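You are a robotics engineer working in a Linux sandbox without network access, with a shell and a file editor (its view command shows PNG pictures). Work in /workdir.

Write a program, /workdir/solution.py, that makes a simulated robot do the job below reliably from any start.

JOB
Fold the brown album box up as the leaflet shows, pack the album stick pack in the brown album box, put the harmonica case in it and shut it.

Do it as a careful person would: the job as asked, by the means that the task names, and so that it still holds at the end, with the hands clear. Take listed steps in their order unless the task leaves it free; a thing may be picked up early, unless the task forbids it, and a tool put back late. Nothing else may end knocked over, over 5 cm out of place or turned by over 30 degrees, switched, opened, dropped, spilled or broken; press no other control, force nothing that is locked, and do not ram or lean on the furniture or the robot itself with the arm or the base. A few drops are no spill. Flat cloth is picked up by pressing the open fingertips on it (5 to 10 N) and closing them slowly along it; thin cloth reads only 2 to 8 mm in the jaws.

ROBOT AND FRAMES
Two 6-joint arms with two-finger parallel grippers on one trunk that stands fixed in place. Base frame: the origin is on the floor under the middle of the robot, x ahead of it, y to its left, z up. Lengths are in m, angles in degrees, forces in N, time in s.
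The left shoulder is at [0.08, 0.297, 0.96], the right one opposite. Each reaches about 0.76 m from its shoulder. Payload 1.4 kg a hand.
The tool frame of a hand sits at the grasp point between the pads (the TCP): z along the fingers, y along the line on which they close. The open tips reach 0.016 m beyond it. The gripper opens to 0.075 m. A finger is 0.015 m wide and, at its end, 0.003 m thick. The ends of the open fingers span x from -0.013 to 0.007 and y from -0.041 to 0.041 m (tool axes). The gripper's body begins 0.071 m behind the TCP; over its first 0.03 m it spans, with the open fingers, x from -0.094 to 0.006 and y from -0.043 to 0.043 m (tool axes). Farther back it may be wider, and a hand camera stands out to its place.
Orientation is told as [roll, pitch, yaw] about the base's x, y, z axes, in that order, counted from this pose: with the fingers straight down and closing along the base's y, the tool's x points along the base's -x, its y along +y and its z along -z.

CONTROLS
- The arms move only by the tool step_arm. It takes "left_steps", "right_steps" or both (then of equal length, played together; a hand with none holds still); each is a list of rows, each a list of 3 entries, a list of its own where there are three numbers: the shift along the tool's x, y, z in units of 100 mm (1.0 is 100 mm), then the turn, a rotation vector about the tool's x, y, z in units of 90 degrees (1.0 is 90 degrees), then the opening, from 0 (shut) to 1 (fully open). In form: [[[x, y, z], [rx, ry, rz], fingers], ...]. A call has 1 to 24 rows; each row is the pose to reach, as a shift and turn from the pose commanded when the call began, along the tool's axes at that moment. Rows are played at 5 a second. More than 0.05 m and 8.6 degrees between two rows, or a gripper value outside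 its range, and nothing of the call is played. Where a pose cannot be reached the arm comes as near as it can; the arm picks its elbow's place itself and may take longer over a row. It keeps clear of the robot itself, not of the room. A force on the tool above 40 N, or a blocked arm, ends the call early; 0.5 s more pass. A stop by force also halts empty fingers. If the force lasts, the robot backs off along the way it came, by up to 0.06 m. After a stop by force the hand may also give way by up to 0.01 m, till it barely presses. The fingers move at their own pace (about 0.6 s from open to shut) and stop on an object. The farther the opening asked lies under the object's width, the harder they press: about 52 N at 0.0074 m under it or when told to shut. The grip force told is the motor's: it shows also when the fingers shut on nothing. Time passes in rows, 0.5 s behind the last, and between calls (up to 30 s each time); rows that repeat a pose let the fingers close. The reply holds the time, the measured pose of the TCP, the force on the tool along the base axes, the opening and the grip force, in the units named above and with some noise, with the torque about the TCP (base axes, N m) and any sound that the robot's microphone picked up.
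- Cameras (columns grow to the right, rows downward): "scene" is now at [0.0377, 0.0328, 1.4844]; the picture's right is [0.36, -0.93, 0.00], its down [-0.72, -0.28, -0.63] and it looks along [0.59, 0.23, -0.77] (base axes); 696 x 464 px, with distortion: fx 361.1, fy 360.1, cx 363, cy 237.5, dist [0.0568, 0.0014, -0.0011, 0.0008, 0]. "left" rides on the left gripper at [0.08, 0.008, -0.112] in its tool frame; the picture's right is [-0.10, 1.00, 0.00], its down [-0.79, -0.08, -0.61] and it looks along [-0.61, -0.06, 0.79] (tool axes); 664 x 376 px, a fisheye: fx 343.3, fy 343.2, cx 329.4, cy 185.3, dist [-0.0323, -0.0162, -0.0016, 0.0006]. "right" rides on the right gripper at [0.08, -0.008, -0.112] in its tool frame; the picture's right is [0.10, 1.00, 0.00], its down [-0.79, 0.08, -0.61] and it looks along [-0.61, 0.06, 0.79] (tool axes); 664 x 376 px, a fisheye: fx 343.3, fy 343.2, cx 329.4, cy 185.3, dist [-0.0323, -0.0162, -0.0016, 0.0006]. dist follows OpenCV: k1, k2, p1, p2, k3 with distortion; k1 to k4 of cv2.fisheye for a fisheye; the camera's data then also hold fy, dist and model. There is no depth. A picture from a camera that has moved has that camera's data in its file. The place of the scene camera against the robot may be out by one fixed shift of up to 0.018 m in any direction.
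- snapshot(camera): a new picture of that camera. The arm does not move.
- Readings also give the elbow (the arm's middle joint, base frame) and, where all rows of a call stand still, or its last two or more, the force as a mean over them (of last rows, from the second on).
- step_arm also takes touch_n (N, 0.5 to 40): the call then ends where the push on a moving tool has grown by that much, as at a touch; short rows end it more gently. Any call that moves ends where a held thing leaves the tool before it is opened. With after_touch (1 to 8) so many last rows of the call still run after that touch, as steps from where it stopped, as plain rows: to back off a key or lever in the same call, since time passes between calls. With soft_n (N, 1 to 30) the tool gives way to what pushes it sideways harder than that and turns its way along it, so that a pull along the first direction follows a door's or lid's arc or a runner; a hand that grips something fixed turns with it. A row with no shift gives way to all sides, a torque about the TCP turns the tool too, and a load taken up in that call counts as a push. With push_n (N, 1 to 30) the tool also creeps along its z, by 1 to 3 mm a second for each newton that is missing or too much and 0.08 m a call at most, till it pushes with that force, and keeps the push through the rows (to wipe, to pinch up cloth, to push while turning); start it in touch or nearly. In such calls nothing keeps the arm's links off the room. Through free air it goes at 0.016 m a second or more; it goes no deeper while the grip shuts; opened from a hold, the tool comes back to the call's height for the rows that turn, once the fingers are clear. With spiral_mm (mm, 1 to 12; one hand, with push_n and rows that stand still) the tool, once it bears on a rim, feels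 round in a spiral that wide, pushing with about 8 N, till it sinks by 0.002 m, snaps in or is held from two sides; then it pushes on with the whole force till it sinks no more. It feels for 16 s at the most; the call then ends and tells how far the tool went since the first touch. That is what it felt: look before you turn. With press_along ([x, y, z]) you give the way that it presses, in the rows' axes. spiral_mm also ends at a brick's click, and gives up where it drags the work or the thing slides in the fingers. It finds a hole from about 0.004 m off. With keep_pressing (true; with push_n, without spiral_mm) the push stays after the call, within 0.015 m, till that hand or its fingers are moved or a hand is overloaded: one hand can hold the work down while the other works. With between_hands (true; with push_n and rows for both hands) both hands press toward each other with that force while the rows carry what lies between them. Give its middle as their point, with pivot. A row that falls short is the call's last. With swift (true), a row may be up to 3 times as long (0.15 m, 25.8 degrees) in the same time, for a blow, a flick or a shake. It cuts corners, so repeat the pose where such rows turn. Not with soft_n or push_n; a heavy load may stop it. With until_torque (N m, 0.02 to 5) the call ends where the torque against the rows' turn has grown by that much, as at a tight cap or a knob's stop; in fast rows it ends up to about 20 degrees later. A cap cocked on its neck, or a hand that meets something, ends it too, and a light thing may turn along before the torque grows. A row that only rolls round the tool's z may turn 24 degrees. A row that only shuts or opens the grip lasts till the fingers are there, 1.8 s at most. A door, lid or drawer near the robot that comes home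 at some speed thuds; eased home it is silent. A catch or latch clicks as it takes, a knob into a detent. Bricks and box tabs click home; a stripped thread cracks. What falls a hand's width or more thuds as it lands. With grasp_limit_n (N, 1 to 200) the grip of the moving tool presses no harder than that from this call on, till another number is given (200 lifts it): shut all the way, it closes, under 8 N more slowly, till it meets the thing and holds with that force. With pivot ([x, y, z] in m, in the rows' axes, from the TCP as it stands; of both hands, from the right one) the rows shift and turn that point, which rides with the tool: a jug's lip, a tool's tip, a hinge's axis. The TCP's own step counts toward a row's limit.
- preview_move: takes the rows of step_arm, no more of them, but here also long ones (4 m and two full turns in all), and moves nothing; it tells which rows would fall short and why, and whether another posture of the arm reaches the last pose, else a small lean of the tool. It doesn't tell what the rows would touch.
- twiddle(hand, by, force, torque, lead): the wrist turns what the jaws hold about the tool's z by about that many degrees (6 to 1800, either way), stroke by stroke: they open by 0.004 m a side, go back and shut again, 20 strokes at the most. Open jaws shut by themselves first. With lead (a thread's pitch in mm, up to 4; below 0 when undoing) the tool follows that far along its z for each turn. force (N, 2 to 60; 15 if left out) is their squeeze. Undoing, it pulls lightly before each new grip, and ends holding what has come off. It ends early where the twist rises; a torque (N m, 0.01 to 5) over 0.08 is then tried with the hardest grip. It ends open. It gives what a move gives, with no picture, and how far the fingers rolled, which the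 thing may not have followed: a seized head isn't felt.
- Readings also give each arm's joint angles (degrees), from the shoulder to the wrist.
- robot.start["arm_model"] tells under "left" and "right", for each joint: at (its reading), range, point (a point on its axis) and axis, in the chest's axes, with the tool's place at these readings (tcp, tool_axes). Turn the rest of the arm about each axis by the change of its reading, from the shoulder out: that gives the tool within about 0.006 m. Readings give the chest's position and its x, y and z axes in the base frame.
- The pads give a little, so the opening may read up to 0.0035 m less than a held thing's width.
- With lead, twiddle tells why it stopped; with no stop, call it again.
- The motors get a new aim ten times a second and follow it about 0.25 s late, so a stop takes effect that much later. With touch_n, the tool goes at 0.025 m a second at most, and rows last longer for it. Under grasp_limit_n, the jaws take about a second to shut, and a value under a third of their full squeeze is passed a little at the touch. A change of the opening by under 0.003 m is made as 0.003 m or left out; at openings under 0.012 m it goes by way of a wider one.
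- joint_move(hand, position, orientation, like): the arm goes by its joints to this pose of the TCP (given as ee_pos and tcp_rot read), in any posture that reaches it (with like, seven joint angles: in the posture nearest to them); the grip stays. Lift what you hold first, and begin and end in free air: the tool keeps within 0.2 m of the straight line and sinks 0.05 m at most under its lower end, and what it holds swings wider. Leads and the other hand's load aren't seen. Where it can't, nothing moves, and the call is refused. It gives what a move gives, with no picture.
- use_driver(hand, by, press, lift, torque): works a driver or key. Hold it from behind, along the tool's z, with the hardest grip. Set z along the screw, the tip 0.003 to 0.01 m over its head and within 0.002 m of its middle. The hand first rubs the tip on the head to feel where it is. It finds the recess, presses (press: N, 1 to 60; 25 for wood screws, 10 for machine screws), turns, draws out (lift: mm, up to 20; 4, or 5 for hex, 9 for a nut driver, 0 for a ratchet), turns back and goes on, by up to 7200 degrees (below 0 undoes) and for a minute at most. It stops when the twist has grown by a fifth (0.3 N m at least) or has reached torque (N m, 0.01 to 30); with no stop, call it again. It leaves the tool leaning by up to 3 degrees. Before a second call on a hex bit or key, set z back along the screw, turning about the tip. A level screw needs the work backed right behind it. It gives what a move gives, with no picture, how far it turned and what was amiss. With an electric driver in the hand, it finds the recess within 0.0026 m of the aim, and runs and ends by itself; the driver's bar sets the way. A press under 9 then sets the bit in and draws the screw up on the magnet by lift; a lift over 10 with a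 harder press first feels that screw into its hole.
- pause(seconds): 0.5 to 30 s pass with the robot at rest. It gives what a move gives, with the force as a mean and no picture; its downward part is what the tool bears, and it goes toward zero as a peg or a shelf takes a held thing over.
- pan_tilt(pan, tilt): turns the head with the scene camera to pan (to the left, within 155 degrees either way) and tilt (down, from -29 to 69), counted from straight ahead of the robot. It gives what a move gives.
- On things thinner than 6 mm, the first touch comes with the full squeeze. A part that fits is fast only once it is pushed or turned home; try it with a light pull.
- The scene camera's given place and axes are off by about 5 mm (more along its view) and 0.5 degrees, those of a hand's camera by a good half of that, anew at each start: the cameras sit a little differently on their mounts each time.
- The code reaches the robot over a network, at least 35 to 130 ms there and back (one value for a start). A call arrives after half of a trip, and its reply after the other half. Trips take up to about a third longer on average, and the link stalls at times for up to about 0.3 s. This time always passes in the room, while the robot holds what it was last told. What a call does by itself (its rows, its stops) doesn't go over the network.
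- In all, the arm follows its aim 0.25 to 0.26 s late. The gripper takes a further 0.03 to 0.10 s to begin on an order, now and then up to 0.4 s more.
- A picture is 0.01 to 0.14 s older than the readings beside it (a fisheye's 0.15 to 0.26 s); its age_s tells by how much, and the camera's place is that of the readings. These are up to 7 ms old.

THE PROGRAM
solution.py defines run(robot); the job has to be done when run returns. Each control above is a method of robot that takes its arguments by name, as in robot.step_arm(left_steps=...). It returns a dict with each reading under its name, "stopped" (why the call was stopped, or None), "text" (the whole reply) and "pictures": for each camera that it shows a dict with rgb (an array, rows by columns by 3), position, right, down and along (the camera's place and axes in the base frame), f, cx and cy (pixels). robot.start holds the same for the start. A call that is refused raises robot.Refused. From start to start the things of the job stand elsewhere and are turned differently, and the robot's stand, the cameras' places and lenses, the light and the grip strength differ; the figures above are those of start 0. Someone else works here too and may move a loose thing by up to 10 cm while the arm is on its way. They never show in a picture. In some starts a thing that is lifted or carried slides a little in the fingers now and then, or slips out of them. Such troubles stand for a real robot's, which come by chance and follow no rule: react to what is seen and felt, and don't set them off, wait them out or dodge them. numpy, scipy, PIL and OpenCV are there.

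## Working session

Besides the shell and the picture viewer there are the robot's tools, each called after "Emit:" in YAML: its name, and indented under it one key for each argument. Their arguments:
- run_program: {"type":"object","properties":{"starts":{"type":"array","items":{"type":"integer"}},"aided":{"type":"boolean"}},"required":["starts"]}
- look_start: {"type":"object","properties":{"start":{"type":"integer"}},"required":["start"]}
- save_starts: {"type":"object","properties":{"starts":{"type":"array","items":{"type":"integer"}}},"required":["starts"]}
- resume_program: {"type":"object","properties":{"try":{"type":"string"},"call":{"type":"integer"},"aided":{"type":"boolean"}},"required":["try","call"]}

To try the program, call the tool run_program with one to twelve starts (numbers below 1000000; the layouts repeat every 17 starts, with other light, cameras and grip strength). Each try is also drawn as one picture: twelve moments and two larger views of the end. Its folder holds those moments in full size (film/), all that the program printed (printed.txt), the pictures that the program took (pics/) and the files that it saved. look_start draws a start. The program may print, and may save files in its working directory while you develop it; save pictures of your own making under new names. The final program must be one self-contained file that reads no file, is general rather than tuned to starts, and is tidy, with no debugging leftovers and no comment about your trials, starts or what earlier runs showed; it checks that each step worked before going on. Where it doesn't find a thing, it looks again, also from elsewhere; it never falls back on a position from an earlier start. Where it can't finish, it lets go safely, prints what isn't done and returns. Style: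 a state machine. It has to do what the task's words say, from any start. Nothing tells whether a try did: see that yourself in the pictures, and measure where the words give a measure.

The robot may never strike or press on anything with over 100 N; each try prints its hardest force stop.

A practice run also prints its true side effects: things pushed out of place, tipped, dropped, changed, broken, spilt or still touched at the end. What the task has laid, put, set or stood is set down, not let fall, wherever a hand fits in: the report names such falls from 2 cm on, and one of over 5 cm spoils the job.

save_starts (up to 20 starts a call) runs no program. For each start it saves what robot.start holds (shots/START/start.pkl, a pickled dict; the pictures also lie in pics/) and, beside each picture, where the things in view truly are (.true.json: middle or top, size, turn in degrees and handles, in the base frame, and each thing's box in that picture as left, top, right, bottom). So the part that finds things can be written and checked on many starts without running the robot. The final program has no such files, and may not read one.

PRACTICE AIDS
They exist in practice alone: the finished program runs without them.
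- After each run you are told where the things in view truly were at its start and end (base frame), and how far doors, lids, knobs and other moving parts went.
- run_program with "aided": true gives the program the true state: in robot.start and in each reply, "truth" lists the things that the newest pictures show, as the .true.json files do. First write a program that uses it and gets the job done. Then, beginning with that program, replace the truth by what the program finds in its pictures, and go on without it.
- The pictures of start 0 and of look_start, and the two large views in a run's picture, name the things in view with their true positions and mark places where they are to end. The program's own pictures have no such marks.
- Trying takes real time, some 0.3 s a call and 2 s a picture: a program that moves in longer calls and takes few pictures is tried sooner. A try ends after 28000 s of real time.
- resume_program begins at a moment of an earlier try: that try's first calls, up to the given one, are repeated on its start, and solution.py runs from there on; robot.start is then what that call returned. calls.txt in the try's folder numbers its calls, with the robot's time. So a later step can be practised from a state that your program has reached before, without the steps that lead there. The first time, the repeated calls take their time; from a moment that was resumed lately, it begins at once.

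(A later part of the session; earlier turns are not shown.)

```bash
cd /workdir/dev; sed -n 55,185p src/35_find.py; cat /tmp/tv.txt; cat tv.py
```

```text
class Footing:
    """Where a thing stands on the table and how it is turned."""

    def __init__(self, place, turn):
        self.place, self.turn, self.R = np.array([*place[:2], TABLE]), turn, rot(EZ * turn)

    def world(self, points):
        return self.place + np.asarray(points) @ self.R.T

    def local(self, points):
        return (points - self.place) @ self.R


WORKSPACE = (0.5, 0.15)
TABLE_SIZE = np.array([0.80, 0.935])
LEAFLET = np.array([(x, y, z) for x, z in ((0, 0), (0.134, 0.265), (0.193, 0)) for y in (-0.21, 0.21)])


def overlay_card(belief, view, x, span, turn):
    """Slides and turns the card's shadow over the picture; gives the state at which it lies best."""
    camera, box = belief.camera(view, x)[0], belief.part["box"]
    cell, middle = 0.0025 if camera.fisheye and turn < 20 else 0.005, x[box][:2] / 1000
    chart = Chart(middle, 0.4 + span, cell)
    stencil = Chart(middle, 0.4, cell).fill([shadow(camera, slab) for slab in CARD.slabs(belief.frames(x))], 0.02)
    footing, _ = chart.search(chart.warp(camera, view.card, 2 * camera.fisheye), stencil, turn)
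    x = x.copy()
    x[box] = (*footing.place[:2] * 1000, x[box][2] + footing.turn)
    return x


def scan_crease(belief, view, x, crease, low, high):
    """Tries a crease's angles against the picture; gives the states with the likeliest, the best first."""
    camera, moving = belief.camera(view, x)[0], carried_by(crease)
    still, scores = np.zeros(view.card.shape, np.uint8), []
    for i, slab in enumerate(CARD.slabs(belief.frames(x))):
        if i not in moving:
            paint_hull(still, camera, slab)
    flutes = np.minimum(view.flutes, 0.2) * (1 - view.blind)
    states = [belief.bent(x, {crease: angle}) for angle in np.arange(low, high + 1, 2.5)]
    for frames in map(belief.frames, states):
        slabs, mask = CARD.slabs(frames), still.copy()
        for i in moving:
            paint_hull(mask, camera, slabs[i])
        _, pixels, normals = CARD.rims(frames, camera, moving)
        beside = np.maximum(sample(flutes, pixels + normals * 6), sample(flutes, pixels - normals * 6))
        scores.append(view.card[mask > 0].sum() + 400 * (sample(flutes, pixels) - beside).sum())
    tops = ndimage.maximum_filter1d(scores, 5)
    return [states[i] for i in np.argsort(scores)[::-1] if scores[i] == tops[i]][:2]


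def spill(belief, view, x):
    """How much card the picture shows just outside the model, and lacks within it, as a share of the model."""
    camera, mask = belief.camera(view, x)[0], np.zeros(view.card.shape, np.uint8)
    for slab in CARD.slabs(belief.frames(x)):
        paint_hull(mask, camera, slab)
    outside, inside = (cv2.distanceTransform(m, cv2.DIST_L2, 3) for m in (1 - mask, mask))
    extra = (view.card > 0.5) & (outside > 2) & (outside < (35 if camera.fisheye else 12))
    lacking = (view.card < -0.5) & (inside > 3) & (view.brown > -0.06) & (view.rgb.sum(2) > 150)
    return (extra | lacking).sum() / ((mask > view.blind).sum() + 1)


def fit_from(belief, view, x, unsure):
    """Fits the card from this state on; the merit is the share of edges that fit, less tolls for spill and going far."""
    trial, box = belief.copy(), belief.part["box"]
    for crease in unsure:
        trial.reset(belief.slot(crease), x[belief.slot(crease)], 6)
    trial.loosen(box, np.maximum(abs(x - belief.x)[box] - (8, 8, 3), 0))
    x, cov, share = trial.fit_card(view, x, (10, 6, 3, 3) if view.name != "scene" else (5, 3, 3))
    far = np.clip(np.linalg.norm((x - belief.x)[box] * (1, 1, 3)) / 1000 - 0.01, 0, 0.06)
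    return Fit(share - far - spill(belief, view, x), x, cov)


def second_thoughts(belief, view, fit, unsure, crease):
    """Scans a crease anew from a fit; gives the best fit, with a handicap for those that the scan does not favour."""
    slot, states = belief.slot(crease), scan_crease(belief, view, fit.x, crease, *unsure[crease])
    fits = [fit] + [fit_from(belief, view, x, unsure) for x in states if abs(x[slot] - fit.x[slot]) > 5]
    return max(fits, key=lambda fit: fit.merit - 0.06 * (abs(fit.x[slot] - states[0][slot]) > 5))


def best_fit(belief, view, unsure, span, turn):
    """The best of the fits that begin where the card should be, and where its shadow lies best."""
    unfolded, best = belief.bent(belief.x, {crease: low for crease, (low, _) in unsure.items()}), Fit(0, None, None)
    for x, slid in [(belief.x, True), (belief.x, False)] + [(unfolded, True)] * bool(unsure):
        x = overlay_card(belief, view, x, span, turn) if slid else x
        for crease, limits in unsure.items():
            x = scan_crease(belief, view, x, crease, *limits)[0]
        fit = fit_from(belief, view, overlay_card(belief, view, x, 0.01, 0) if slid and unsure else x, unsure)
        for crease in unsure:
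            fit = second_thoughts(belief, view, fit, unsure, crease)
        best = max(best, fit, key=merit)
        if best.merit > 0.85:
            break
    return best


def locate(belief, view, unsure=None, span=0.03, turn=4):
    """Brings the belief into line with a picture; `unsure` gives the range of each crease that may be anywhere in it."""
    return belief.adopt(best_fit(belief, view, unsure or {}, span, turn))


def best_guess(belief, view, guesses, span, turn):
    """Locates the card from each of several guesses at its creases, and keeps what fits best."""
    fits = []
    for guess in guesses:
        trial = belief.copy()
        trial.x = belief.bent(belief.x, {crease: likely for crease, (_, likely, _) in guess.items()})
        fits.append(best_fit(trial, view, {crease: (low, high) for crease, (low, _, high) in guess.items()}, span, turn))
        if fits[-1].merit > 0.9:
            break
    return belief.adopt(max(fits, key=merit))


def find_table_and_leaflet(view, camera, frames):
    """The table is the patch of the colour that surrounds the card; the leaflet's foot is a straight gap in it."""
    chart, frame = Chart(WORKSPACE, 1.1, 0.005), Chart((0, 0), 0.68, 0.005)
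    seen = chart.warp(camera, 1 - view.blind) > 0.99
    brown, light = (chart.warp(camera, image) for image in (view.brown, np.log(view.rgb.sum(2) + 1)))
    card = chart.fill(CARD.slabs(frames), 0.01) != 0
    around = (chart.fill(CARD.slabs(frames), 0.05) != 0) & ~card & seen
    alike = np.minimum((0.016 - abs(brown - np.percentile(brown[around], 35))) / 0.006,
                       (0.45 - abs(light - np.median(light[around]))) / 0.1)
    alike = np.where(card, 1, np.clip(alike, -1, 1) * seen)
    top = frame.fill([rectangle(*TABLE_SIZE)], 0.05)
    table, _ = chart.search(np.maximum(alike, -0.3), top, 90)
    foot = frame.fill([rectangle(0.12, 0.42) + (0.06, 0, 0)], 0.03)
    foot[:, frame.count + 6:] = np.maximum(foot[:, frame.count + 6:], 0) / 3
    leaflet, score = chart.search(-alike * chart.fill([table.world(rectangle(*TABLE_SIZE - 0.04))]), foot, 100)
    hidden = chart.fill([shadow(camera, leaflet.world(LEAFLET))])
    table, _ = chart.overlay(alike * (1 - hidden) + hidden * 0.3, top, leaflet.turn + np.arange(-2, 3.0))
    return (table, leaflet) if score > 0.6 else (None, None)

# tv.py globs... : re-runs locate on saved views and lists the doubtful ones
from vv import *
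import time,multiprocessing as mp
cv2.setNumThreads(1)
def one(path):
    run,name=path.split('/')[-2:]; b,v,d=load_view(run.replace('_start','_')+':'+name[:-4]); lib.D['T']=T=d['T']; lib.D['fresh']=d['fresh']; t=time.process_time()
    ok=lib._locate(b,v,d['unsure'],d['span'],d['turn']); A=b.angles()
    tr={TN[k]:T[k]['now'] for k in T if k in TN}
    err={k:(round(A[k]),round(tr[k])) for k in d['unsure'] if k in tr and abs(A[k]-tr[k])>4}
    if lib.D['fit'].x is not None: run_sp=spill(b,v,lib.D['fit'].x); err.update({'sp':round(run_sp,2)} if run_sp>0.05 else {})
    return run,name[:-4],lib.D['share'],ok,(b.box-truepose(T)) if 'box' in d['fresh'] else None,err,time.process_time()-t
if __name__=='__main__':
    paths=sorted(p for g in sys.argv[1:] for p in glob.glob(f'/workdir/runs/{g}/v*.pkl'))
    if os.environ.get('U'): paths=[p for p in paths if pickle.load(open(p,'rb'))['unsure']]
    R=mp.Pool(2).map(one,paths,4); med={}
    for r in R:
        if r[4] is not None: med.setdefault(r[0],[]).append(r[4])
    print('n',len(R),'share pct',np.percentile([r[2] for r in R],[2,5,10,25,50]).round(2).tolist(),'cpu',np.percentile([r[6] for r in R],[50,90,100]))
    for r in R:
        e=None if r[4] is None else r[4]-np.median(med[r[0]],0)
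        if r[2]<0.75 or r[5] or e is not None and abs(e*(1,1,3)).max()>9: print(r[0],r[1],'%.2f'%r[2],e,r[5] or '')
```

```bash
cd /workdir/runs; sed -n '/== pack 0/,/== wings 0/p' 076_start21/log.txt | grep -vE '^[0-9]+ travel [LR] w[0-9]+( g[0-9]+)?$' | cut -c1-210 | grep -v 'LOOK . ok' | head -130; cat /tmp/tv.txt
```

```text
== pack 0 call 304 t=697 beL=94 beR=88 front=89 feL=90 feR=90 inner=94 sL=91 sR=89 top=85
ROOM [('r', 'album stick pack', 0, -15)] '24') [388.7  13.1  36.7]
309 ITEM album r [526.4 -67.9] -92 true [518. -66. 749.] 88
310 take R (59,-144,7) w72
311 take R (59,-144,6) w52
312 take R (59,-144,6) w49 g25
313 carry R (60,-144,68) w49 g25
314 carry R (11,-95,58) w49 g25 !right hand OOR: row 15 (row 15: joint 4 at its end (1 is at the shoulder); short by 0.005 m and 5.0 degrees)
315 carry R (5,-92,58) w49 g24 !right hand OOR: row 1 (row 1: joint 4 at its end (1 is at the shoulder); short by 0.004 m and 4.0 degrees)
316 carry R (5,-90,59) w49 g25 !right hand OOR: row 1 (row 1: joint 4 at its end (1 is at the shoulder); short by 0.005 m and 4.0 degrees)
317 carry R (1,-84,57) w49 g25 box(377,12,36) !right hand OOR: row 2 (row 2: joint 4 at its end (1 is at the shoulder); short by 0.003 m and 5.0 degrees)
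318 release R (-6,-82,52) w64
319 release R (-16,-82,50) w64 !right hand OOR: row 2 (row 2: joint 4 at its end (1 is at the shoulder); short by 0.013 m and 0.0 degrees)
321 ITEM album r no true [421. -90. 765.] -146
324 pan_tilt
326 ITEM album s [420.  -95.4] -143 true [421. -90. 765.] -146
== pack 1 call 326 t=743 
== fetch 0 call 326 t=743 beL=94 beR=88 front=89 feL=90 feR=90 inner=94 sL=91 sR=89 top=85
328 ITEM album r [429.9 -91.6] 35 true [421. -90. 765.] -146
330 draw R (-29,-108,60) w0 g40
331 draw R (-31,-107,50) w0 g39
332 draw R (-30,-153,38) w0 g40
333 draw R (-26,-148,97) w0 g40
335 ITEM album r no true [421. -90. 765.] -146
337 pan_tilt
339 ITEM album s [ 429.1 -109.6] -148 true [421. -90. 765.] -146
== pack 2 call 339 t=765 
== fetch 1 call 339 t=765 
341 ITEM album r [ 440.4 -105.8] 31 true [421. -90. 765.] -146
343 draw R (-32,-126,28) w0 g36
344 draw R (-32,-127,18) w0 g38
345 draw R (-26,-161,18) w0 g38
346 draw R (-25,-160,66) w0 g38
348 ITEM album r no true [ 456. -129.  749.] -154
350 pan_tilt
352 ITEM album s [ 453.8 -133.2] -153 true [ 456. -129.  749.] -154
== pack 3 call 352 t=785 
ROOM [('r', 'album stick pack', 0, 0)] '25') [389.6  13.2  36.8]
357 ITEM album r [ 465.  -131.8] 26 true [ 456. -129.  749.] -154
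358 take R (-19,-166,9) w69
359 take R (-19,-165,9) w53
360 take R (-19,-166,9) w49 g21
361 carry R (-20,-164,71) w49 g21
362 carry R (-28,-85,70) w49 g21
363 carry R (-37,0,70) w49 g21
364 carry R (-37,1,20) w49 g22
365 carry R (-39,2,11) w49 g21
366 release R (-40,1,10) w64
367 release R (-39,2,79) w64
369 ITEM album r [352.2  -8.9] 127 true [346. -10. 752.] -54
== pack 4 call 369 t=815 
ROOM [('l', 'harmonica case', 180, 35)] '23') [385.   11.8  35.8]
375 ITEM harmo l [615.1  -1.5] -36 true [607.  -2. 751.] -37
376 take L (177,-155,7) w55
377 take L (177,-156,6) w39
378 take L (177,-157,5) w36 g26
379 carry L (171,-145,12) w36 g26
380 carry L (113,-75,71) w36 g26 box(329,5,34) STOP stopped in row 9 (left hand): the arm was blocked; the commanded pose is now the
381 carry R (-463,-323,280) w74
382 carry L (44,-5,73) w36 g26
383 carry L (49,-27,55) w36 g26
384 carry L (51,-35,55) w36 g26
385 release L (55,-49,68) w50
386 release L (52,-44,87) w50
388 ITEM harmo l [486.2  34.3] -79 true [482.  32. 751.] -80
== pack 5 call 388 t=849 
ROOM [('l', 'harmonica case', 180, 10)] '24') [384.3  13.1  36.9]
390 LOOK l FAIL 0.38 dbox[55.1  8.2  3. ]
SETBACK ['wrapped', 'pack', 'get_ready', 'look']
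393 let_go L (83,15,127) w75
394 let_go L (82,23,165) w75
== pack 6 call 395 t=861 
396 ITEM harmo s [479.9  29.2] -77 true [482.  32. 751.] -80
PLACE [335.7   2.1  34.3] -> [340.   40.   21.9] 4 24 cpu 0
399 take L (95,28,31) w32
400 take L (96,30,29) w2 g51 box(327,4,34)
401 slide_box L (129,36,29) w2 g51 box(334,42,22)
402 leave L (128,35,29) w28
403 leave L (128,36,83) w28
ROOM [('l', 'harmonica case', 180, 20)] '24') [340.1  41.2  22.4]
409 ITEM harmo l [489.5  33.7] -79 true [482.  32. 751.] -80
410 take L (135,-69,9) w56 box(332,42,21)
411 take L (135,-68,7) w39
412 take L (135,-68,7) w36 g26
413 carry L (134,-65,67) w36 g25
414 carry L (90,-33,67) w36 g26
415 carry L (40,3,69) w36 g25
416 carry L (40,3,20) w36 g26
417 carry L (38,5,10) w36 g25
418 release L (37,9,8) w50
419 release L (37,6,79) w50
421 ITEM harmo l [373.5  58.5] -66 true [366.  63. 754.] -67
== pack 7 call 421 t=899 
== wings 0 call 421 t=899 beL=94 beR=88 front=89 feL=90 feR=90 inner=94 sL=91 sR=90 top=85
```

```bash
cd /workdir/dev; sed -n 60,183p src/10_geom.py
```

```text
def wrap(a, period=360):
    return (a + period / 2) % period - period / 2


DOWN = np.diag([-1.0, 1.0, -1.0])


def from_rpy(rpy):
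    return rot(EZ * rpy[2]) @ rot(EY * rpy[1]) @ rot(EX * rpy[0]) @ DOWN


def facing(heading, lean=0, roll=0):
    """Tool axes with the fingers down, leaning forward by this much, and rolled about them."""
    return rot(EZ * heading) @ rot(-EY * lean) @ rot(EZ * roll) @ DOWN


class Camera:
    """A lens at a place; the rows of `axes` are the picture's right, down and along."""

    def __init__(self, picture, place, axes, lens=(0, 0, 0)):
        self.place, self.axes = place, axes
        self.size = picture["rgb"].shape[1::-1]
        self.focal = np.array([picture["f"], picture["fy"]]) * (1 + lens[0] / 100)
        self.middle = np.array([picture["cx"] + lens[1], picture["cy"] + lens[2]])
        self.dist = np.array(picture["dist"], float)
        self.fisheye = picture["model"] == "fisheye"

    def project(self, points):
        q = (points - self.place) @ self.axes.T
        d = self.dist
        if self.fisheye:
            r = np.hypot(q[..., 0], q[..., 1]) + 1e-12
            t = np.arctan2(r, q[..., 2])
            s = np.minimum(t * t, 2.5)
            flat = q[..., :2] * (t * (1 + s * (d[0] + s * (d[1] + s * (d[2] + s * d[3])))) / r)[..., None]
        else:
            depth = np.maximum(q[..., 2], 1e-3)
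            x, y = np.clip(q[..., 0] / depth, -3, 3), np.clip(q[..., 1] / depth, -3, 3)
            s = x * x + y * y
            k = 1 + s * (d[0] + s * (d[1] + s * d[4]))
            flat = np.stack([x * k + 2 * d[2] * x * y + d[3] * (s + 2 * x * x),
                             y * k + d[2] * (s + 2 * y * y) + 2 * d[3] * x * y], -1)
        return flat * self.focal + self.middle

    def rays(self, pixels):
        flat = ((pixels - self.middle) / self.focal).reshape(-1, 1, 2)
        flat = (cv2.fisheye if self.fisheye else cv2).undistortPoints(flat, np.eye(3), self.dist)[:, 0]
        return np.c_[flat, np.ones(len(flat))] @ self.axes

    def inside(self, pixels, border=4):
        return ((pixels > border) & (pixels < np.array(self.size) - 1 - border)).all(-1)


def sample(image, pixels):
    return ndimage.map_coordinates(image, [pixels[..., 1], pixels[..., 0]], order=1, mode="nearest")


# ---------------------------------------------------------------- the arms' geometry

ROOT = {"left": np.array([0.06, 0.3, 0.96]), "right": np.array([0.06, -0.3, 0.96])}
UPPER, FORE, FORE_BEND = 0.264, np.hypot(0.245, 0.06), np.arctan2(0.06, 0.245) / RAD
JOINT_LOW = np.array([-148, -88, 2, -88, 2, -118.0])
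JOINT_HIGH = np.array([148, 118, 175, 88, 178, 118.0])
STIFFNESS = np.array([80, 80, 80, 10, 10, 10.0]) * RAD      # N m a degree
TIP_Z, TIP_THICK, FULL_OPEN = 0.016, 0.003, 0.075
TIP = np.array([0, 0, TIP_Z])
ROLL_TO_TOOL = np.array([[0, 0, 1], [0, 1, 0], [-1, 0, 0.0]])


def forward(hand, q):
    """Place and axes of the tool, and a point on and the direction of each joint's axis."""
    points, axes = np.empty((6, 3)), np.empty((6, 3))
    p, R = ROOT[hand], np.eye(3)
    links = ((0, 0, 0), (0.02, 0, 0), (0, 0, UPPER), (0.245, 0, 0.06), (0.074, 0, 0), (0, 0, 0))
    turns = ((EZ, q[0]), (EY, q[1]), (EY, q[2] - 90), (EY, q[3]), (-EZ, q[4] - 90), (EX, q[5]))
    for i, (link, (axis, angle)) in enumerate(zip(links, turns)):
        p = p + R @ link
        R = R @ rot(axis * angle)
        points[i], axes[i] = p, R @ axis
    return p + R @ (0.1663, 0, -0.044), R @ ROLL_TO_TOOL, points, axes


def inverse(hand, p, R):
    """Joint angles for one or many tool poses, and by how many mm the arm is short of being stretched out."""
    wrist = p - 0.1663 * R[..., 2] - 0.044 * R[..., 0] - ROOT[hand]
    q1 = np.arctan2(wrist[..., 1], wrist[..., 0])
    c, s = np.cos(q1), np.sin(q1)
    ahead = [R[..., 0, k] * c + R[..., 1, k] * s for k in range(3)]
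    dip = np.arctan2(-R[..., 2, 2], ahead[2])
    u = wrist[..., 0] * c + wrist[..., 1] * s - 0.074 * np.cos(dip) - 0.02
    w = wrist[..., 2] + 0.074 * np.sin(dip)
    span = np.hypot(u, w)
    bend = np.arccos(np.clip((span ** 2 - UPPER ** 2 - FORE ** 2) / (2 * UPPER * FORE), -1, 1))
    q2 = (np.arctan2(u, w) - np.arctan2(FORE * np.sin(bend), UPPER + FORE * np.cos(bend))) / RAD
    q3 = bend / RAD + FORE_BEND
    q5 = np.arccos(np.clip(R[..., 1, 2] * c - R[..., 0, 2] * s, -1, 1))
    x, y = (np.sin(dip) * ahead[k] + np.cos(dip) * R[..., 2, k] for k in range(2))
    q = np.stack([q1 / RAD, q2, q3, dip / RAD - (q2 + q3 - 90), q5 / RAD, np.arctan2(y, -x) / RAD], -1)
    return q, (UPPER + FORE - span) * 1000


def joint_room(hand, p, R):
    """How far poses are from the arm's limits (degrees or mm, whichever is less)."""
    q, slack = inverse(hand, p, R)
    return np.minimum(np.minimum(q - JOINT_LOW, JOINT_HIGH - q).min(-1), slack)


def limb_points(hand, p, R):
    """Points along the arm, from its upper part to the wrist, at many tool poses."""
    q = inverse(hand, p, R)[0][..., None]
    ahead, dip = EX * cos(q[..., 0, :]) + EY * sin(q[..., 0, :]), q[..., 1:4, :].sum(-2) - 90
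    elbow = ROOT[hand] + ahead * (0.02 + UPPER * sin(q[..., 1, :])) + EZ * UPPER * cos(q[..., 1, :])
    wrist = p - 0.1663 * R[..., 2] - 0.044 * R[..., 0]
    knuckle = wrist - 0.074 * (ahead * cos(dip) - EZ * sin(dip))
    return np.stack([(ROOT[hand] + elbow) / 2, elbow, (elbow + knuckle) / 2, knuckle, wrist], -2)


def gravity_torque(hand, q):
    p, R, points, axes = forward(hand, q)
    middles = np.array([(points[1] + points[2]) / 2, (points[2] + points[3]) / 2, points[4],
                        points[5] + axes[5] * 0.04, p + R @ (-0.04, 0, -0.1)])
    masses = np.triu(np.tile([1.2, 1.0, 0.45, 0.4, 0.7], (6, 1)), -1)
    arms = masses @ middles - masses.sum(1)[:, None] * points
    return 9.81 * (arms[:, 0] * axes[:, 1] - arms[:, 1] * axes[:, 0])
```

```bash
cd /workdir/dev; cp -r src src_bak_0720; cat > e1.py <<'EOF'
from ed import *
edit('55_strokes.py',
('''WAYS = (("side L", "side R"), (28, 48), (1, -1), range(0, 25, 5))''', '''WAYS = (("side L", "side R"), [48], [-1], range(0, 25, 5))      # clear of the inner wall and of the back ear'''),
('''ASTRIDE = ((-33, 73, -15, 68, 4.5, 3.5), (-34, 72, -31, 68, 4.5, 3.5), (-38, 68, -31, 47, 4.5, 4.5))''',
 '''ASTRIDE = ((-31, 72, -15, 68, 3.3, 3.5), (-32, 71, -31, 68, 3.3, 3.5), (-38, 68, -31, 47, 4.5, 4.5))'''),
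('''        holder.glide(hold.pose(0, press=14))
        self.origin = self.origin + (holder.here().at - taken) * (1, 1, 0)
''', '''        self.origin = self.origin + (holder.here().at - taken) * (1, 1, 0)
'''))
cut('55_strokes.py', '    def roll(self, arm):', '    def pinch(self, gap):', '''    def inner_tip(self, arm):
        return self.measure(arm, -arm.width * 500 - 1.5)

    def bend_over(self, arm):
        """Takes the inner wall over the ears, leaning harder where it holds back; tells whether it was felt to go."""
        arm.lead = np.zeros(3)
        for out, up, tilt, gap, inward, press in self.OVER:
            for extra in range(4):
                arm.glide(self.station(out, up, tilt, gap, inward + extra, press), speed=0.04)
                short = self.inner_tip(arm)[0] - out
                if short < 7:
                    break
            if abs(short) > 16:
                return False
        shut, opened = self.station(*self.OVER[-1]), self.station(*self.ASTRIDE[0])
        return arm.glide(*[shut.towards(opened, k) for k in np.linspace(0, 1, 9)[1:]], dwell=1)

    def come_astride(self, arm):
        """Brings the open hand down on a front whose inner wall is bent over already."""
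        return arm.glide(self.station(40, 120, -31, 68, 0, 0), self.station(-5, 84, -31, 68, 0, 0))

    def roll_down(self, arm):
        """Takes the inner wall down into the box, pressing harder where it holds back; tells whether it went."""
        for station in self.ASTRIDE[1:]:
            arm.glide(self.station(*station), dwell=2, spin=20)
        stuck = 0
        for out, up, tilt, gap, inward, press in self.DOWN:
            for extra in range(4):
                arm.glide(self.station(out, up, tilt, gap - 2 * extra, inward, press + 3 * extra), speed=0.04)
                if self.inner_tip(arm)[1] < up + 7:
                    stuck = 0
                    break
            else:
                stuck += 1
            if stuck > 1:
                break
        return not stuck

''')
edit('55_strokes.py',
('''        """Pinches the two walls together at their foot."""''', '''        """Pinches the two walls together at their foot; tells whether they are between the fingers."""'''),
('''        self.origin = self.origin + self.out * (self.measure(arm)[0] + 3) / 1000
''', '''        self.origin = self.origin + self.out * (self.measure(arm)[0] + 3) / 1000
        return arm.width > 0.0045
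'''))
cut('55_strokes.py', '    def carry(self, arm, obstacles):', '    def release(self, arm):', '''    def way(self, hand, start, obstacles):
        """Poses that take the item from this footing to over its berth, no higher than it and the hand need."""
        places = np.linspace(start.place, self.berth.place, 16)
        turns = np.linspace(*[wrap(end.turn - bearing(end.place - ROOT[hand])) for end in (start, self.berth)], 16)
        footings = [Footing(place, turn + bearing(place - ROOT[hand])) for place, turn in zip(places, turns)]
        ups = []
        for footing in footings:
            pose = self.pose(footing, 0)
            middles, radii = hand_balls(pose.tcp, pose.R, pose.width)
            feet, reach = np.vstack([middles - EZ * radii[:, None], footing.place]), np.append(radii + 0.025, 0.085)
            apart = obstacles[:, None] - feet
            ups.append(apart[np.linalg.norm(apart[..., :2], axis=-1) < reach][:, 2].max(initial=0) * 1000 + 13)
        return [self.pose(footing, up, shut=True) for footing, up in zip(footings, ndimage.maximum_filter1d(ups, 3))]

    def carry(self, arm, obstacles):
        """Sets the item down at its berth, or back where it was if the way is barred; tells whether it got there."""
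        way = self.way(arm.hand, self.item.footing, obstacles)
        for part in (way[:1], way[1:8], way[8:], [self.pose(self.berth, 14, shut=True)]):
            went = arm.glide(*part, speed=0.1)
            if not self.holds(arm):
                return False
            if not went:
                arm.glide(*[self.pose(self.item.footing, up, shut=True) for up in (70, 11)])
                arm.glide(self.pose(self.item.footing, 0, press=3, shut=True), speed=0.02)
                return False
        arm.glide(self.pose(self.berth, THICK, press=3, shut=True), speed=0.02)
        return self.holds(arm)

''')
edit('60_plan.py', ('''    WRIST = np.array([(-0.043, 0, -0.1), (-0.044, 0, -0.17)]), np.array([0.055, 0.078])     # what the robot keeps apart
''', '''    # The balls round each wrist that the robot keeps apart.
    WRIST = np.array([(-0.043, 0, -0.1), (-0.044, 0, -0.17), (0.08, 0, -0.12)]), np.array([0.055, 0.078, 0.032])
'''))
cut('65_bench.py', '    def let_go(self):', '    def call_on(self, *hands):', '''    def let_go(self):
        """Stops pushing, opens both hands where they are, and takes them back, up and away."""
        low = {arm: [arm.here()] for arm in self.arms.values() if arm.here().at[2] < TABLE + 0.13}
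        for arm in self.arms.values():
            arm.lead = np.zeros(3)
        if low:
            self.rig.move(low)
        for arm in reversed(low):
            here = arm.here()
            loose, back = here.but(width=min(here.width + 0.02, FULL_OPEN)), here.at - here.R[:, 2] * 0.04
            arm.glide(loose, dwell=3, grasp_limit_n=200)
            arm.glide(loose.but(at=back), loose.but(at=(*back[:2], max(back[2], TABLE + 0.1))))
        self.park_both()

''')
edit('65_bench.py', ('''                    raise Setback
                return
        self.park_both()
''', '''                    raise Setback
                return
            standing = {crease: (angle - 22, angle + 22) for crease, angle in self.belief.angles().items()
                        if angle > 30 and crease not in self.locked}
            self.unsure = {**standing, **self.unsure}
        self.park_both()
'''))
edit('70_job.py',
('''        "pack": ("pack the items", 16),
''', '''        "seam": ("make sure that the front wall is locked", 12),
        "pack": ("pack the items", 16),
'''),
('''"front": ("roll the front wall over the ears and lock it", 6),''', '''"front": ("roll the front wall over the ears and lock it", 8),'''),
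('''    def __init__(self, robot):
        super().__init__(robot)
        self.goals''', '''    AFTER_SETBACK = {"front": "seam", "lid": "check", "tuck": "check"}

    def __init__(self, robot):
        super().__init__(robot)
        self.goals'''),
('''state = "check" if state in ("lid", "tuck") else state''', '''state = self.AFTER_SETBACK.get(state, state)'''),
('''                self.touched(**{crease: (0, 85, 110)})
''', '''                self.touched(**{crease: (0, 85, 110)})
'''))
cut('70_job.py', '    def front(self, attempt):', '    # -- packing', '''    def front(self, attempt):
        (holder, grip), (arm, way) = self.make_room(self.ahead("front"))
        self.park(holder)
        roller = self.get_ready(arm, Roller, way)
        self.travel(arm, roller.pose((170, 170), 0, -30, 0))
        hold, roller = self.get_ready(holder, Pitcher, grip), Roller(self.belief.frames(), *way)
        if self.angle("front") < 30 and min(self.angle(ear) for ear in EARS[:2]) < 70:
            return "ears"
        hold.hinge = np.clip(max(78.3 + 56.7 * cos(self.angle(ear)) for ear in EARS[2:]), HALF_Y, 131)  # ears prop it up
        hold.take(holder)
        planned, begun = roller.origin, self.angle("front") > 45 and self.angle("top") > 25
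        if not begun:
            roller.raise_wall(arm, holder, hold)
        holder.glide(hold.pose(0, press=14))
        if not ((roller.come_astride if begun else roller.bend_over)(arm) and roller.roll_down(arm) and roller.clamp(arm)):
            raise Setback
        hold.origin = holder.here().at - (hold.pose(0).at - hold.origin)
        hold.leave(holder)
        self.belief.reset(self.belief.part["box"], self.belief.box + (roller.origin - planned) * (1000, 1000, 0), (5, 5, 3))
        self.belief.x = self.belief.bent(self.belief.x, LOCKED)
        presser = Presser(self.belief.frames(), *self.steps["front"].sequel(self.site, self.belief.box, ("right", way)))
        self.travel(holder, presser.pose(45))
        roller.lock(arm, holder, presser)
        self.pressings += 1
        self.park(holder)
        self.travel(arm, roller.vantage())
        return "seam"

    def seam(self, attempt):
        clicked = self.rig.clicks >= 2
        if not clicked:
            self.park_both()
        self.tell_apart(self.arms["right"] if clicked else None, [
            dict(front=front, top=roll, inner=roll, back=(0, 6, 20)) for front, roll in (
                ((80, 89, 92), (83, 90, 96)), ((0, 3, 30), (0, 1, 10)), ((30, 50, 80), (0, 2, 25)), ((45, 60, 85), (25, 50, 80)))])
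        if self.angle("front") < 84:
            self.rig.clicks = 0
            self.touched(**{ear: (20, self.angle(ear), 105) for ear in EARS[:2]})
            return "front"
        if not clicked and self.pressings < 3:
            return "front"
        self.locked = list(LOCKED)
        self.belief.reset([self.belief.slot(crease) for crease in LOCKED], list(LOCKED.values()), 0.05)
        return "ears"

''')
edit('70_job.py', ('''        self.cast = None ''', '''        self.pressings = 0      # how often the front wall was pressed to lock it
        self.cast = None '''))
cut('70_job.py', '    def pack(self, attempt):', '    def fetch(self, attempt):', '''    def carrying_room(self, hand, way):
        """The room that a hand has all the way from an item to its berth, less what that way costs."""
        packer = Packer(self.belief.frames(), *way)
        room, footing = self.grasps(packer.item, hand, packer.lean)
        poses = packer.outline + packer.way(hand, footing, self.obstacles(packer.item))
        room = min(room + 6, self.site.room(hand, poses)[0])
        return room - packer.cost * np.clip(room / 20, 0, 0.7)

    def is_in_box(self, item):
        corners = (item.corners() - on_card(self.belief.frames(), 0, 0, 0)) @ self.belief.frames()[0][0]
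        return (abs(corners).max(0)[:2] < (0.09, 0.072)).all()

    def pack(self, attempt):
        if not self.loose:
            return "wings"
        item = self.loose[0]
        role = Role(ROOT, Packer, [item], *Packer.WAYS)
        role.strokes = {cast: packer for cast, packer in role.strokes.items()
                        if self.grasps(item, cast[0][0], packer.lean)[0] > 6}
        if not role.strokes or self.planner.chart(role).max() < 6:
            return "fetch"
        self.make_room([role] + self.ahead("wing R"))
        room, hand, way = max(((self.carrying_room(hand, way), hand, way) for (hand, way), in role.strokes),
                              key=lambda r: r[0])
        if room < 1:
            return "fetch"
        arm = self.call_on(hand)
        packer = self.get_ready(arm, Packer, way)
        item.footing = self.grasps(item, hand, packer.lean)[1]
        if not self.sight(item, arm, packer.vantage(item.footing)):
            return "pack"
        self.watcher = None
        set_down = packer.take(arm) and packer.carry(arm, self.obstacles(item))
        if set_down:
            item.footing = packer.berth
        packer.release(arm)
        self.sight(item, arm, packer.vantage(item.footing))
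        if set_down and self.is_in_box(item):
            self.loose.remove(item)
        self.touched()
        return "pack"

''')
edit('70_job.py', ('''        item = self.loose[0]
        rated = []
''', '''        item, rated = self.loose[0], []
        if self.is_in_box(item):
            self.loose.remove(item)
            return "pack"
'''))
EOF
python3 e1.py && ./mk.sh && cat /tmp/tv.txt; pgrep -af tv.py
```

```text
n 292 share pct [0.49, 0.7, 0.77, 0.84, 0.89] cpu [1.2 3.3 6.1]
073_start10 v0216 0.24 [ 43.8 -31.3   6.4] {'front ear R': (85, 1), 'sp': np.float64(0.06)}
073_start10 v0336 0.47 [-11.2  13.9   0.3] {'front': (90, 0), 'sp': np.float64(0.09)}
073_start10 v0338 0.51 [-11.2  13.9   0.3] {'front': (90, 0), 'sp': np.float64(0.09)}
073_start10 v0340 0.52 [-11.2  13.9   0.3] {'front': (90, 0), 'sp': np.float64(0.09)}
073_start10 v0343 0.64 [-5.4  7.4  0.6] {'front': (26, 0)}
073_start13 v0121 0.71 [-2.2 -3.1  0.1] 
073_start13 v0131 0.66 [-3.9 -2.5  0.4] 
073_start13 v0335 0.87 [ 1.   0.7 -0.1] {'wing L': (29, 23)}
073_start13 v0346 0.84 [0.8 0.5 0. ] {'wing L': (36, 31)}
073_start13 v0443 0.00 [-132.2  223.4    0.1] {'lid': (60, 0)}
073_start13 v0445 0.00 [-132.2  223.4    0.1] {'lid': (60, 0)}
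073_start13 v0454 0.00 [ 75.9 244.8 -45.2] {'back': (5, -10), 'lid': (15, -10)}
073_start2 v0065 0.72 [ 1.  -0.7  0.1] 
073_start4 v0257 0.50 [-4.7 -6.4 -0.7] {'front': (90, 0), 'back': (8, 0), 'sp': np.float64(0.1)}
073_start9 v0583 0.92 [2.  0.3 0.4] {'flap': (95, 85), 'sp': np.float64(0.08)}
073_start9 v0592 0.16 [0.3 0.1 0.8] {'back': (5, 88), 'lid': (15, 95), 'flap': (55, 85), 'sp': np.float64(0.46)}
076_start21 v0434 0.95 [ 1.3 -0.   0.1] {'wing R': (7, 13)}
076_start21 v0518 0.70 [6.8 1.3 0.7] 
076_start21 v0528 0.73 [6.2 1.1 0.5] 
076_start21 v0546 0.73 [5.3 1.5 0.4] 
076_start21 v0584 0.75 [ 4.7 -0.1  0.1] 
076_start22 v0142 0.70 [-2.7  1.5  0.4] 
076_start23 v0168 0.70 [ 0.4 -0.6 -0. ] 
076_start23 v0227 0.69 [2.9 0.4 0. ] 
076_start23 v0251 0.71 [ 3.8  0.8 -0.2] 
076_start24 v0182 0.73 [-0.1 -1.1 -0.1] 
076_start27 v0046 0.63 [-0.5  1.3  0.2] 
076_start27 v0067 0.65 [-0.3  1.1 -0.1] 
076_start27 v0077 0.62 [-1.1  1.3  0. ] 
```

```bash
cd /workdir/dev; cat mock.py
```

```text
"""Kinematic stand-in for the robot, with the card's strokes taken as done: python3 mock.py START [START...]"""
import sys,os,pickle,runpy,json,time,numpy as np,cv2
from scipy.spatial.transform import Rotation
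sys.path.insert(0,'/workdir/dev')
from lay import truth,truepose
class Refused(Exception): pass
class Robot:
    Refused=Refused
    def __init__(s,n,G):
        s.G=G; s.n=n; s.scan=pickle.load(open(f'/workdir/dev/scans/{n}.pkl','rb')); st=s.st=s.scan['start']
        s.cmd={h:(np.array(st[h+'_ee_pos']),G['from_rpy'](st[h+'_tcp_rot'])) for h in('left','right')}; s.w={h:0.075 for h in s.cmd}; s.t=0; s.calls=0
        s.start={'time':0,'text':'','stopped':None,**st}; s.start.pop('truth',0); s.bad=0; s.hold=0
    def reply(s):
        s.calls+=1; r=dict(stopped=None,text='',time=s.t,pictures={})
        for h,(p,R) in s.cmd.items(): r.update({h+'_ee_pos':p.tolist(),h+'_tcp_rot':Rotation.from_matrix(R@s.G['DOWN']).as_euler('xyz',degrees=True).tolist(),h+'_gripper_width':s.w[h],h+'_grip_force':0})
        return r
    def step_arm(s,left_steps=None,right_steps=None,**k):
        for h,rows in(('left',left_steps),('right',right_steps)):
            if not rows: continue
            json.dumps(rows); assert 1<=len(rows)<=24; p0,R0=s.cmd[h]; a,A=p0,R0; worst=(0,)
            for d,v,g in rows:
                p,R=p0+R0@np.array(d)/10,R0@s.G['rot'](np.array(v)*90); assert 0<=g<=1 and np.linalg.norm(p-a)<=0.05 and np.linalg.norm(s.G['rotvec'](A.T@R))<=8.6; a,A=p,R
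                m=s.G['joint_room'](h,p,R)
                if m+2<worst[0]: worst=(m,s.G['inverse'](h,p,R)[0].round())
            if worst[0]: s.bad+=1; s.G['P']('MOCK: out of reach',s.calls+1,h,*worst)
            s.cmd[h]=(p,R); s.w[h]=g*0.075
        s.t+=0.6+0.2*len(left_steps or right_steps); return s.reply()
    def pause(s,seconds): s.t+=seconds+.6; return s.reply()
    def pan_tilt(s,pan,tilt): s.t+=1; return s.reply()
    def snapshot(s,camera):
        return dict(s.reply(),pictures={camera:s.scan['views'][0][0] if camera=='scene' else s.st['pictures'][camera]})
def patch(G,r):
    def locate(b,v,unsure=None,**k): return True
    G['locate']=lambda *a,**k: True; G['Belief'].fit_fingers=lambda *a: True; G['OPT']['save']=False
    view=G['Rig'].view; G['Rig'].view=lambda s,n: view(s,n) if n=='scene' else s.call('snapshot',camera=n)
    def sight(s,item,arm,pose): s.travel(arm,pose); return True
    G['Job'].sight=sight; G['Packer'].holds=lambda *a: True
    def guess(b,v,guesses,*a):
        b.x=b.bent(b.x,{k:g[1] for k,g in guesses[0].items()}); return True
    G['best_guess']=guess; G['Bench'].spot_items=lambda *a: True
    touched=G['Bench'].touched
    def t(s,**u):
        touched(s,**u)
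        if 'front' in u: s.front_done=1
        for k,v in u.items():
            if k[:4] in ('wing','side') and v[1]==75: s.belief.reset(s.belief.slot(k),90 if k[0]=='w' else 86,1)
    G['Bench'].touched=t
    leave=G['Roller'].lock
    def l(s,arm,*a): leave(s,arm,*a); arm.rig.clicks=2
    G['Roller'].lock=l
    if os.environ.get('FAST'): G['Rig'].play=lambda s,plans,**o: fast(s,plans,G,r)
if __name__=='__main__':
    for n in sys.argv[1:]:
        d=f'/tmp/mock/{n}'; os.makedirs(d,exist_ok=True); os.chdir(d); os.system('rm -f *; cp /workdir/solution.py .'); t0=time.time()
        G=runpy.run_path('solution.py'); G=G['run'].__globals__; r=Robot(int(n),G); patch(G,r); G['run'](r); print('mock',n,'time',round(r.t),'calls',r.calls,'oor',r.bad,'cpu',round(time.time()-t0))
```

```bash
cd /workdir/dev; python3 - <<'EOF'
s=open('mock.py').read()
s=s.replace("    G['Roller'].lock=l\n","""    G['Roller'].lock=l
    for name in ('bend_over','roll_down','clamp'):
        setattr(G['Roller'],name,(lambda f: lambda *a: f(*a) or True)(getattr(G['Roller'],name)))
""")
open('mock.py','w').write(s)
EOF
export OMP_NUM_THREADS=1; (timeout 560 python3 mock.py 0 1 2 3 4 5 6 7 8 > /tmp/m1.txt 2>&1 &  timeout 560 python3 mock.py 9 10 11 12 13 14 15 16 > /tmp/m2.txt 2>&1; wait); cat /tmp/m1.txt /tmp/m2.txt | cut -c1-200; for n in $(seq 0 16); do echo -n "$n: "; sed -n '/== front 0/,/== seam/p' /tmp/mock/$n/log.txt | grep -E 'ROOM|TROUBLE' | cut -c1-120| tr '\n' ' '; echo " slides $(grep -c slide_box /tmp/mock/$n/log.txt)"; done
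```

```text
The box is folded, packed and shut.
mock 0 time 751 calls 414 oor 0 cpu 23
The box is folded, packed and shut.
mock 1 time 763 calls 419 oor 0 cpu 33
The box is folded, packed and shut.
mock 2 time 809 calls 433 oor 0 cpu 23
The box is folded, packed and shut.
mock 3 time 827 calls 431 oor 0 cpu 24
The box is folded, packed and shut.
mock 4 time 794 calls 420 oor 0 cpu 27
The box is folded, packed and shut.
mock 5 time 825 calls 439 oor 0 cpu 27
The box is folded, packed and shut.
mock 6 time 759 calls 411 oor 0 cpu 24
The box is folded, packed and shut.
mock 7 time 757 calls 417 oor 0 cpu 32
The box is folded, packed and shut.
mock 8 time 785 calls 423 oor 0 cpu 22
The box is folded, packed and shut.
mock 9 time 787 calls 431 oor 0 cpu 23
The box is folded, packed and shut.
mock 10 time 729 calls 398 oor 0 cpu 28
The box is folded, packed and shut.
mock 11 time 768 calls 421 oor 0 cpu 27
The box is folded, packed and shut.
mock 12 time 776 calls 413 oor 0 cpu 22
The box is folded, packed and shut.
mock 13 time 742 calls 409 oor 0 cpu 24
The box is folded, packed and shut.
mock 14 time 802 calls 421 oor 0 cpu 25
The box is folded, packed and shut.
mock 15 time 843 calls 442 oor 0 cpu 24
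The box is folded, packed and shut.
mock 16 time 745 calls 407 oor 0 cpu 30
0: ROOM [('l', 'side R', 48, -1, 0), ('r', 35, -1, 25)] '8') [380.  180.   28.8]  slides 5
1: ROOM [('l', 'side R', 48, -1, 0), ('r', 35, -1, 25)] '14') [360.  240.   22.3]  slides 5
2: ROOM [('l', 'side R', 48, -1, 0), ('r', 35, -1, 25)] '9') [340. 100.  30.]  slides 7
3: ROOM [('l', 'side R', 48, -1, 0), ('r', 35, -1, 25)] '18') [320.  160.   33.6]  slides 6
4: ROOM [('l', 'side R', 48, -1, 0), ('r', 35, -1, 25)] '17') [320.  140.   35.3]  slides 5
5: ROOM [('l', 'side R', 48, -1, 0), ('r', 35, -1, 25)] '18') [320.  160.   33.7]  slides 7
6: ROOM [('l', 'side R', 48, -1, 0), ('r', 35, 1, 25)] '7') [420.  200.  -13.4]  slides 5
7: ROOM [('l', 'side R', 48, -1, 0), ('r', 35, 1, 25)] '7') [420.  200.  -13.3]  slides 6
8: ROOM [('l', 'side R', 48, -1, 0), ('r', 35, -1, 25)] '9') [360. 140.  28.]  slides 6
9: ROOM [('l', 'side R', 48, -1, 0), ('r', 35, -1, 25)] '8') [380.  180.   29.9]  slides 6
10: ROOM [('l', 'side R', 48, -1, 0), ('r', 35, -1, 25)] '10') [380.  200.   25.4]  slides 4
11: ROOM [('l', 'side R', 48, -1, 0), ('r', 35, -1, 25)] '10') [360.  180.   24.7]  slides 6
12: ROOM [('l', 'side R', 48, -1, 0), ('r', 35, -1, 25)] '12') [340.  160.   23.2]  slides 5
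13: ROOM [('l', 'side R', 48, -1, 0), ('r', 35, -1, 25)] '13') [360.  220.   25.3]  slides 5
14: ROOM [('l', 'side R', 48, -1, 0), ('r', 35, -1, 25)] '10') [340. 120.  25.]  slides 5
15: ROOM [('l', 'side R', 48, -1, 0), ('r', 35, -1, 25)] '15') [320.  140.   32.2]  slides 7
16: ROOM [('l', 'side L', 48, -1, 10), ('r', -35, -1, -5)] '7') [420.   80.  -23.3]  slides 5
```

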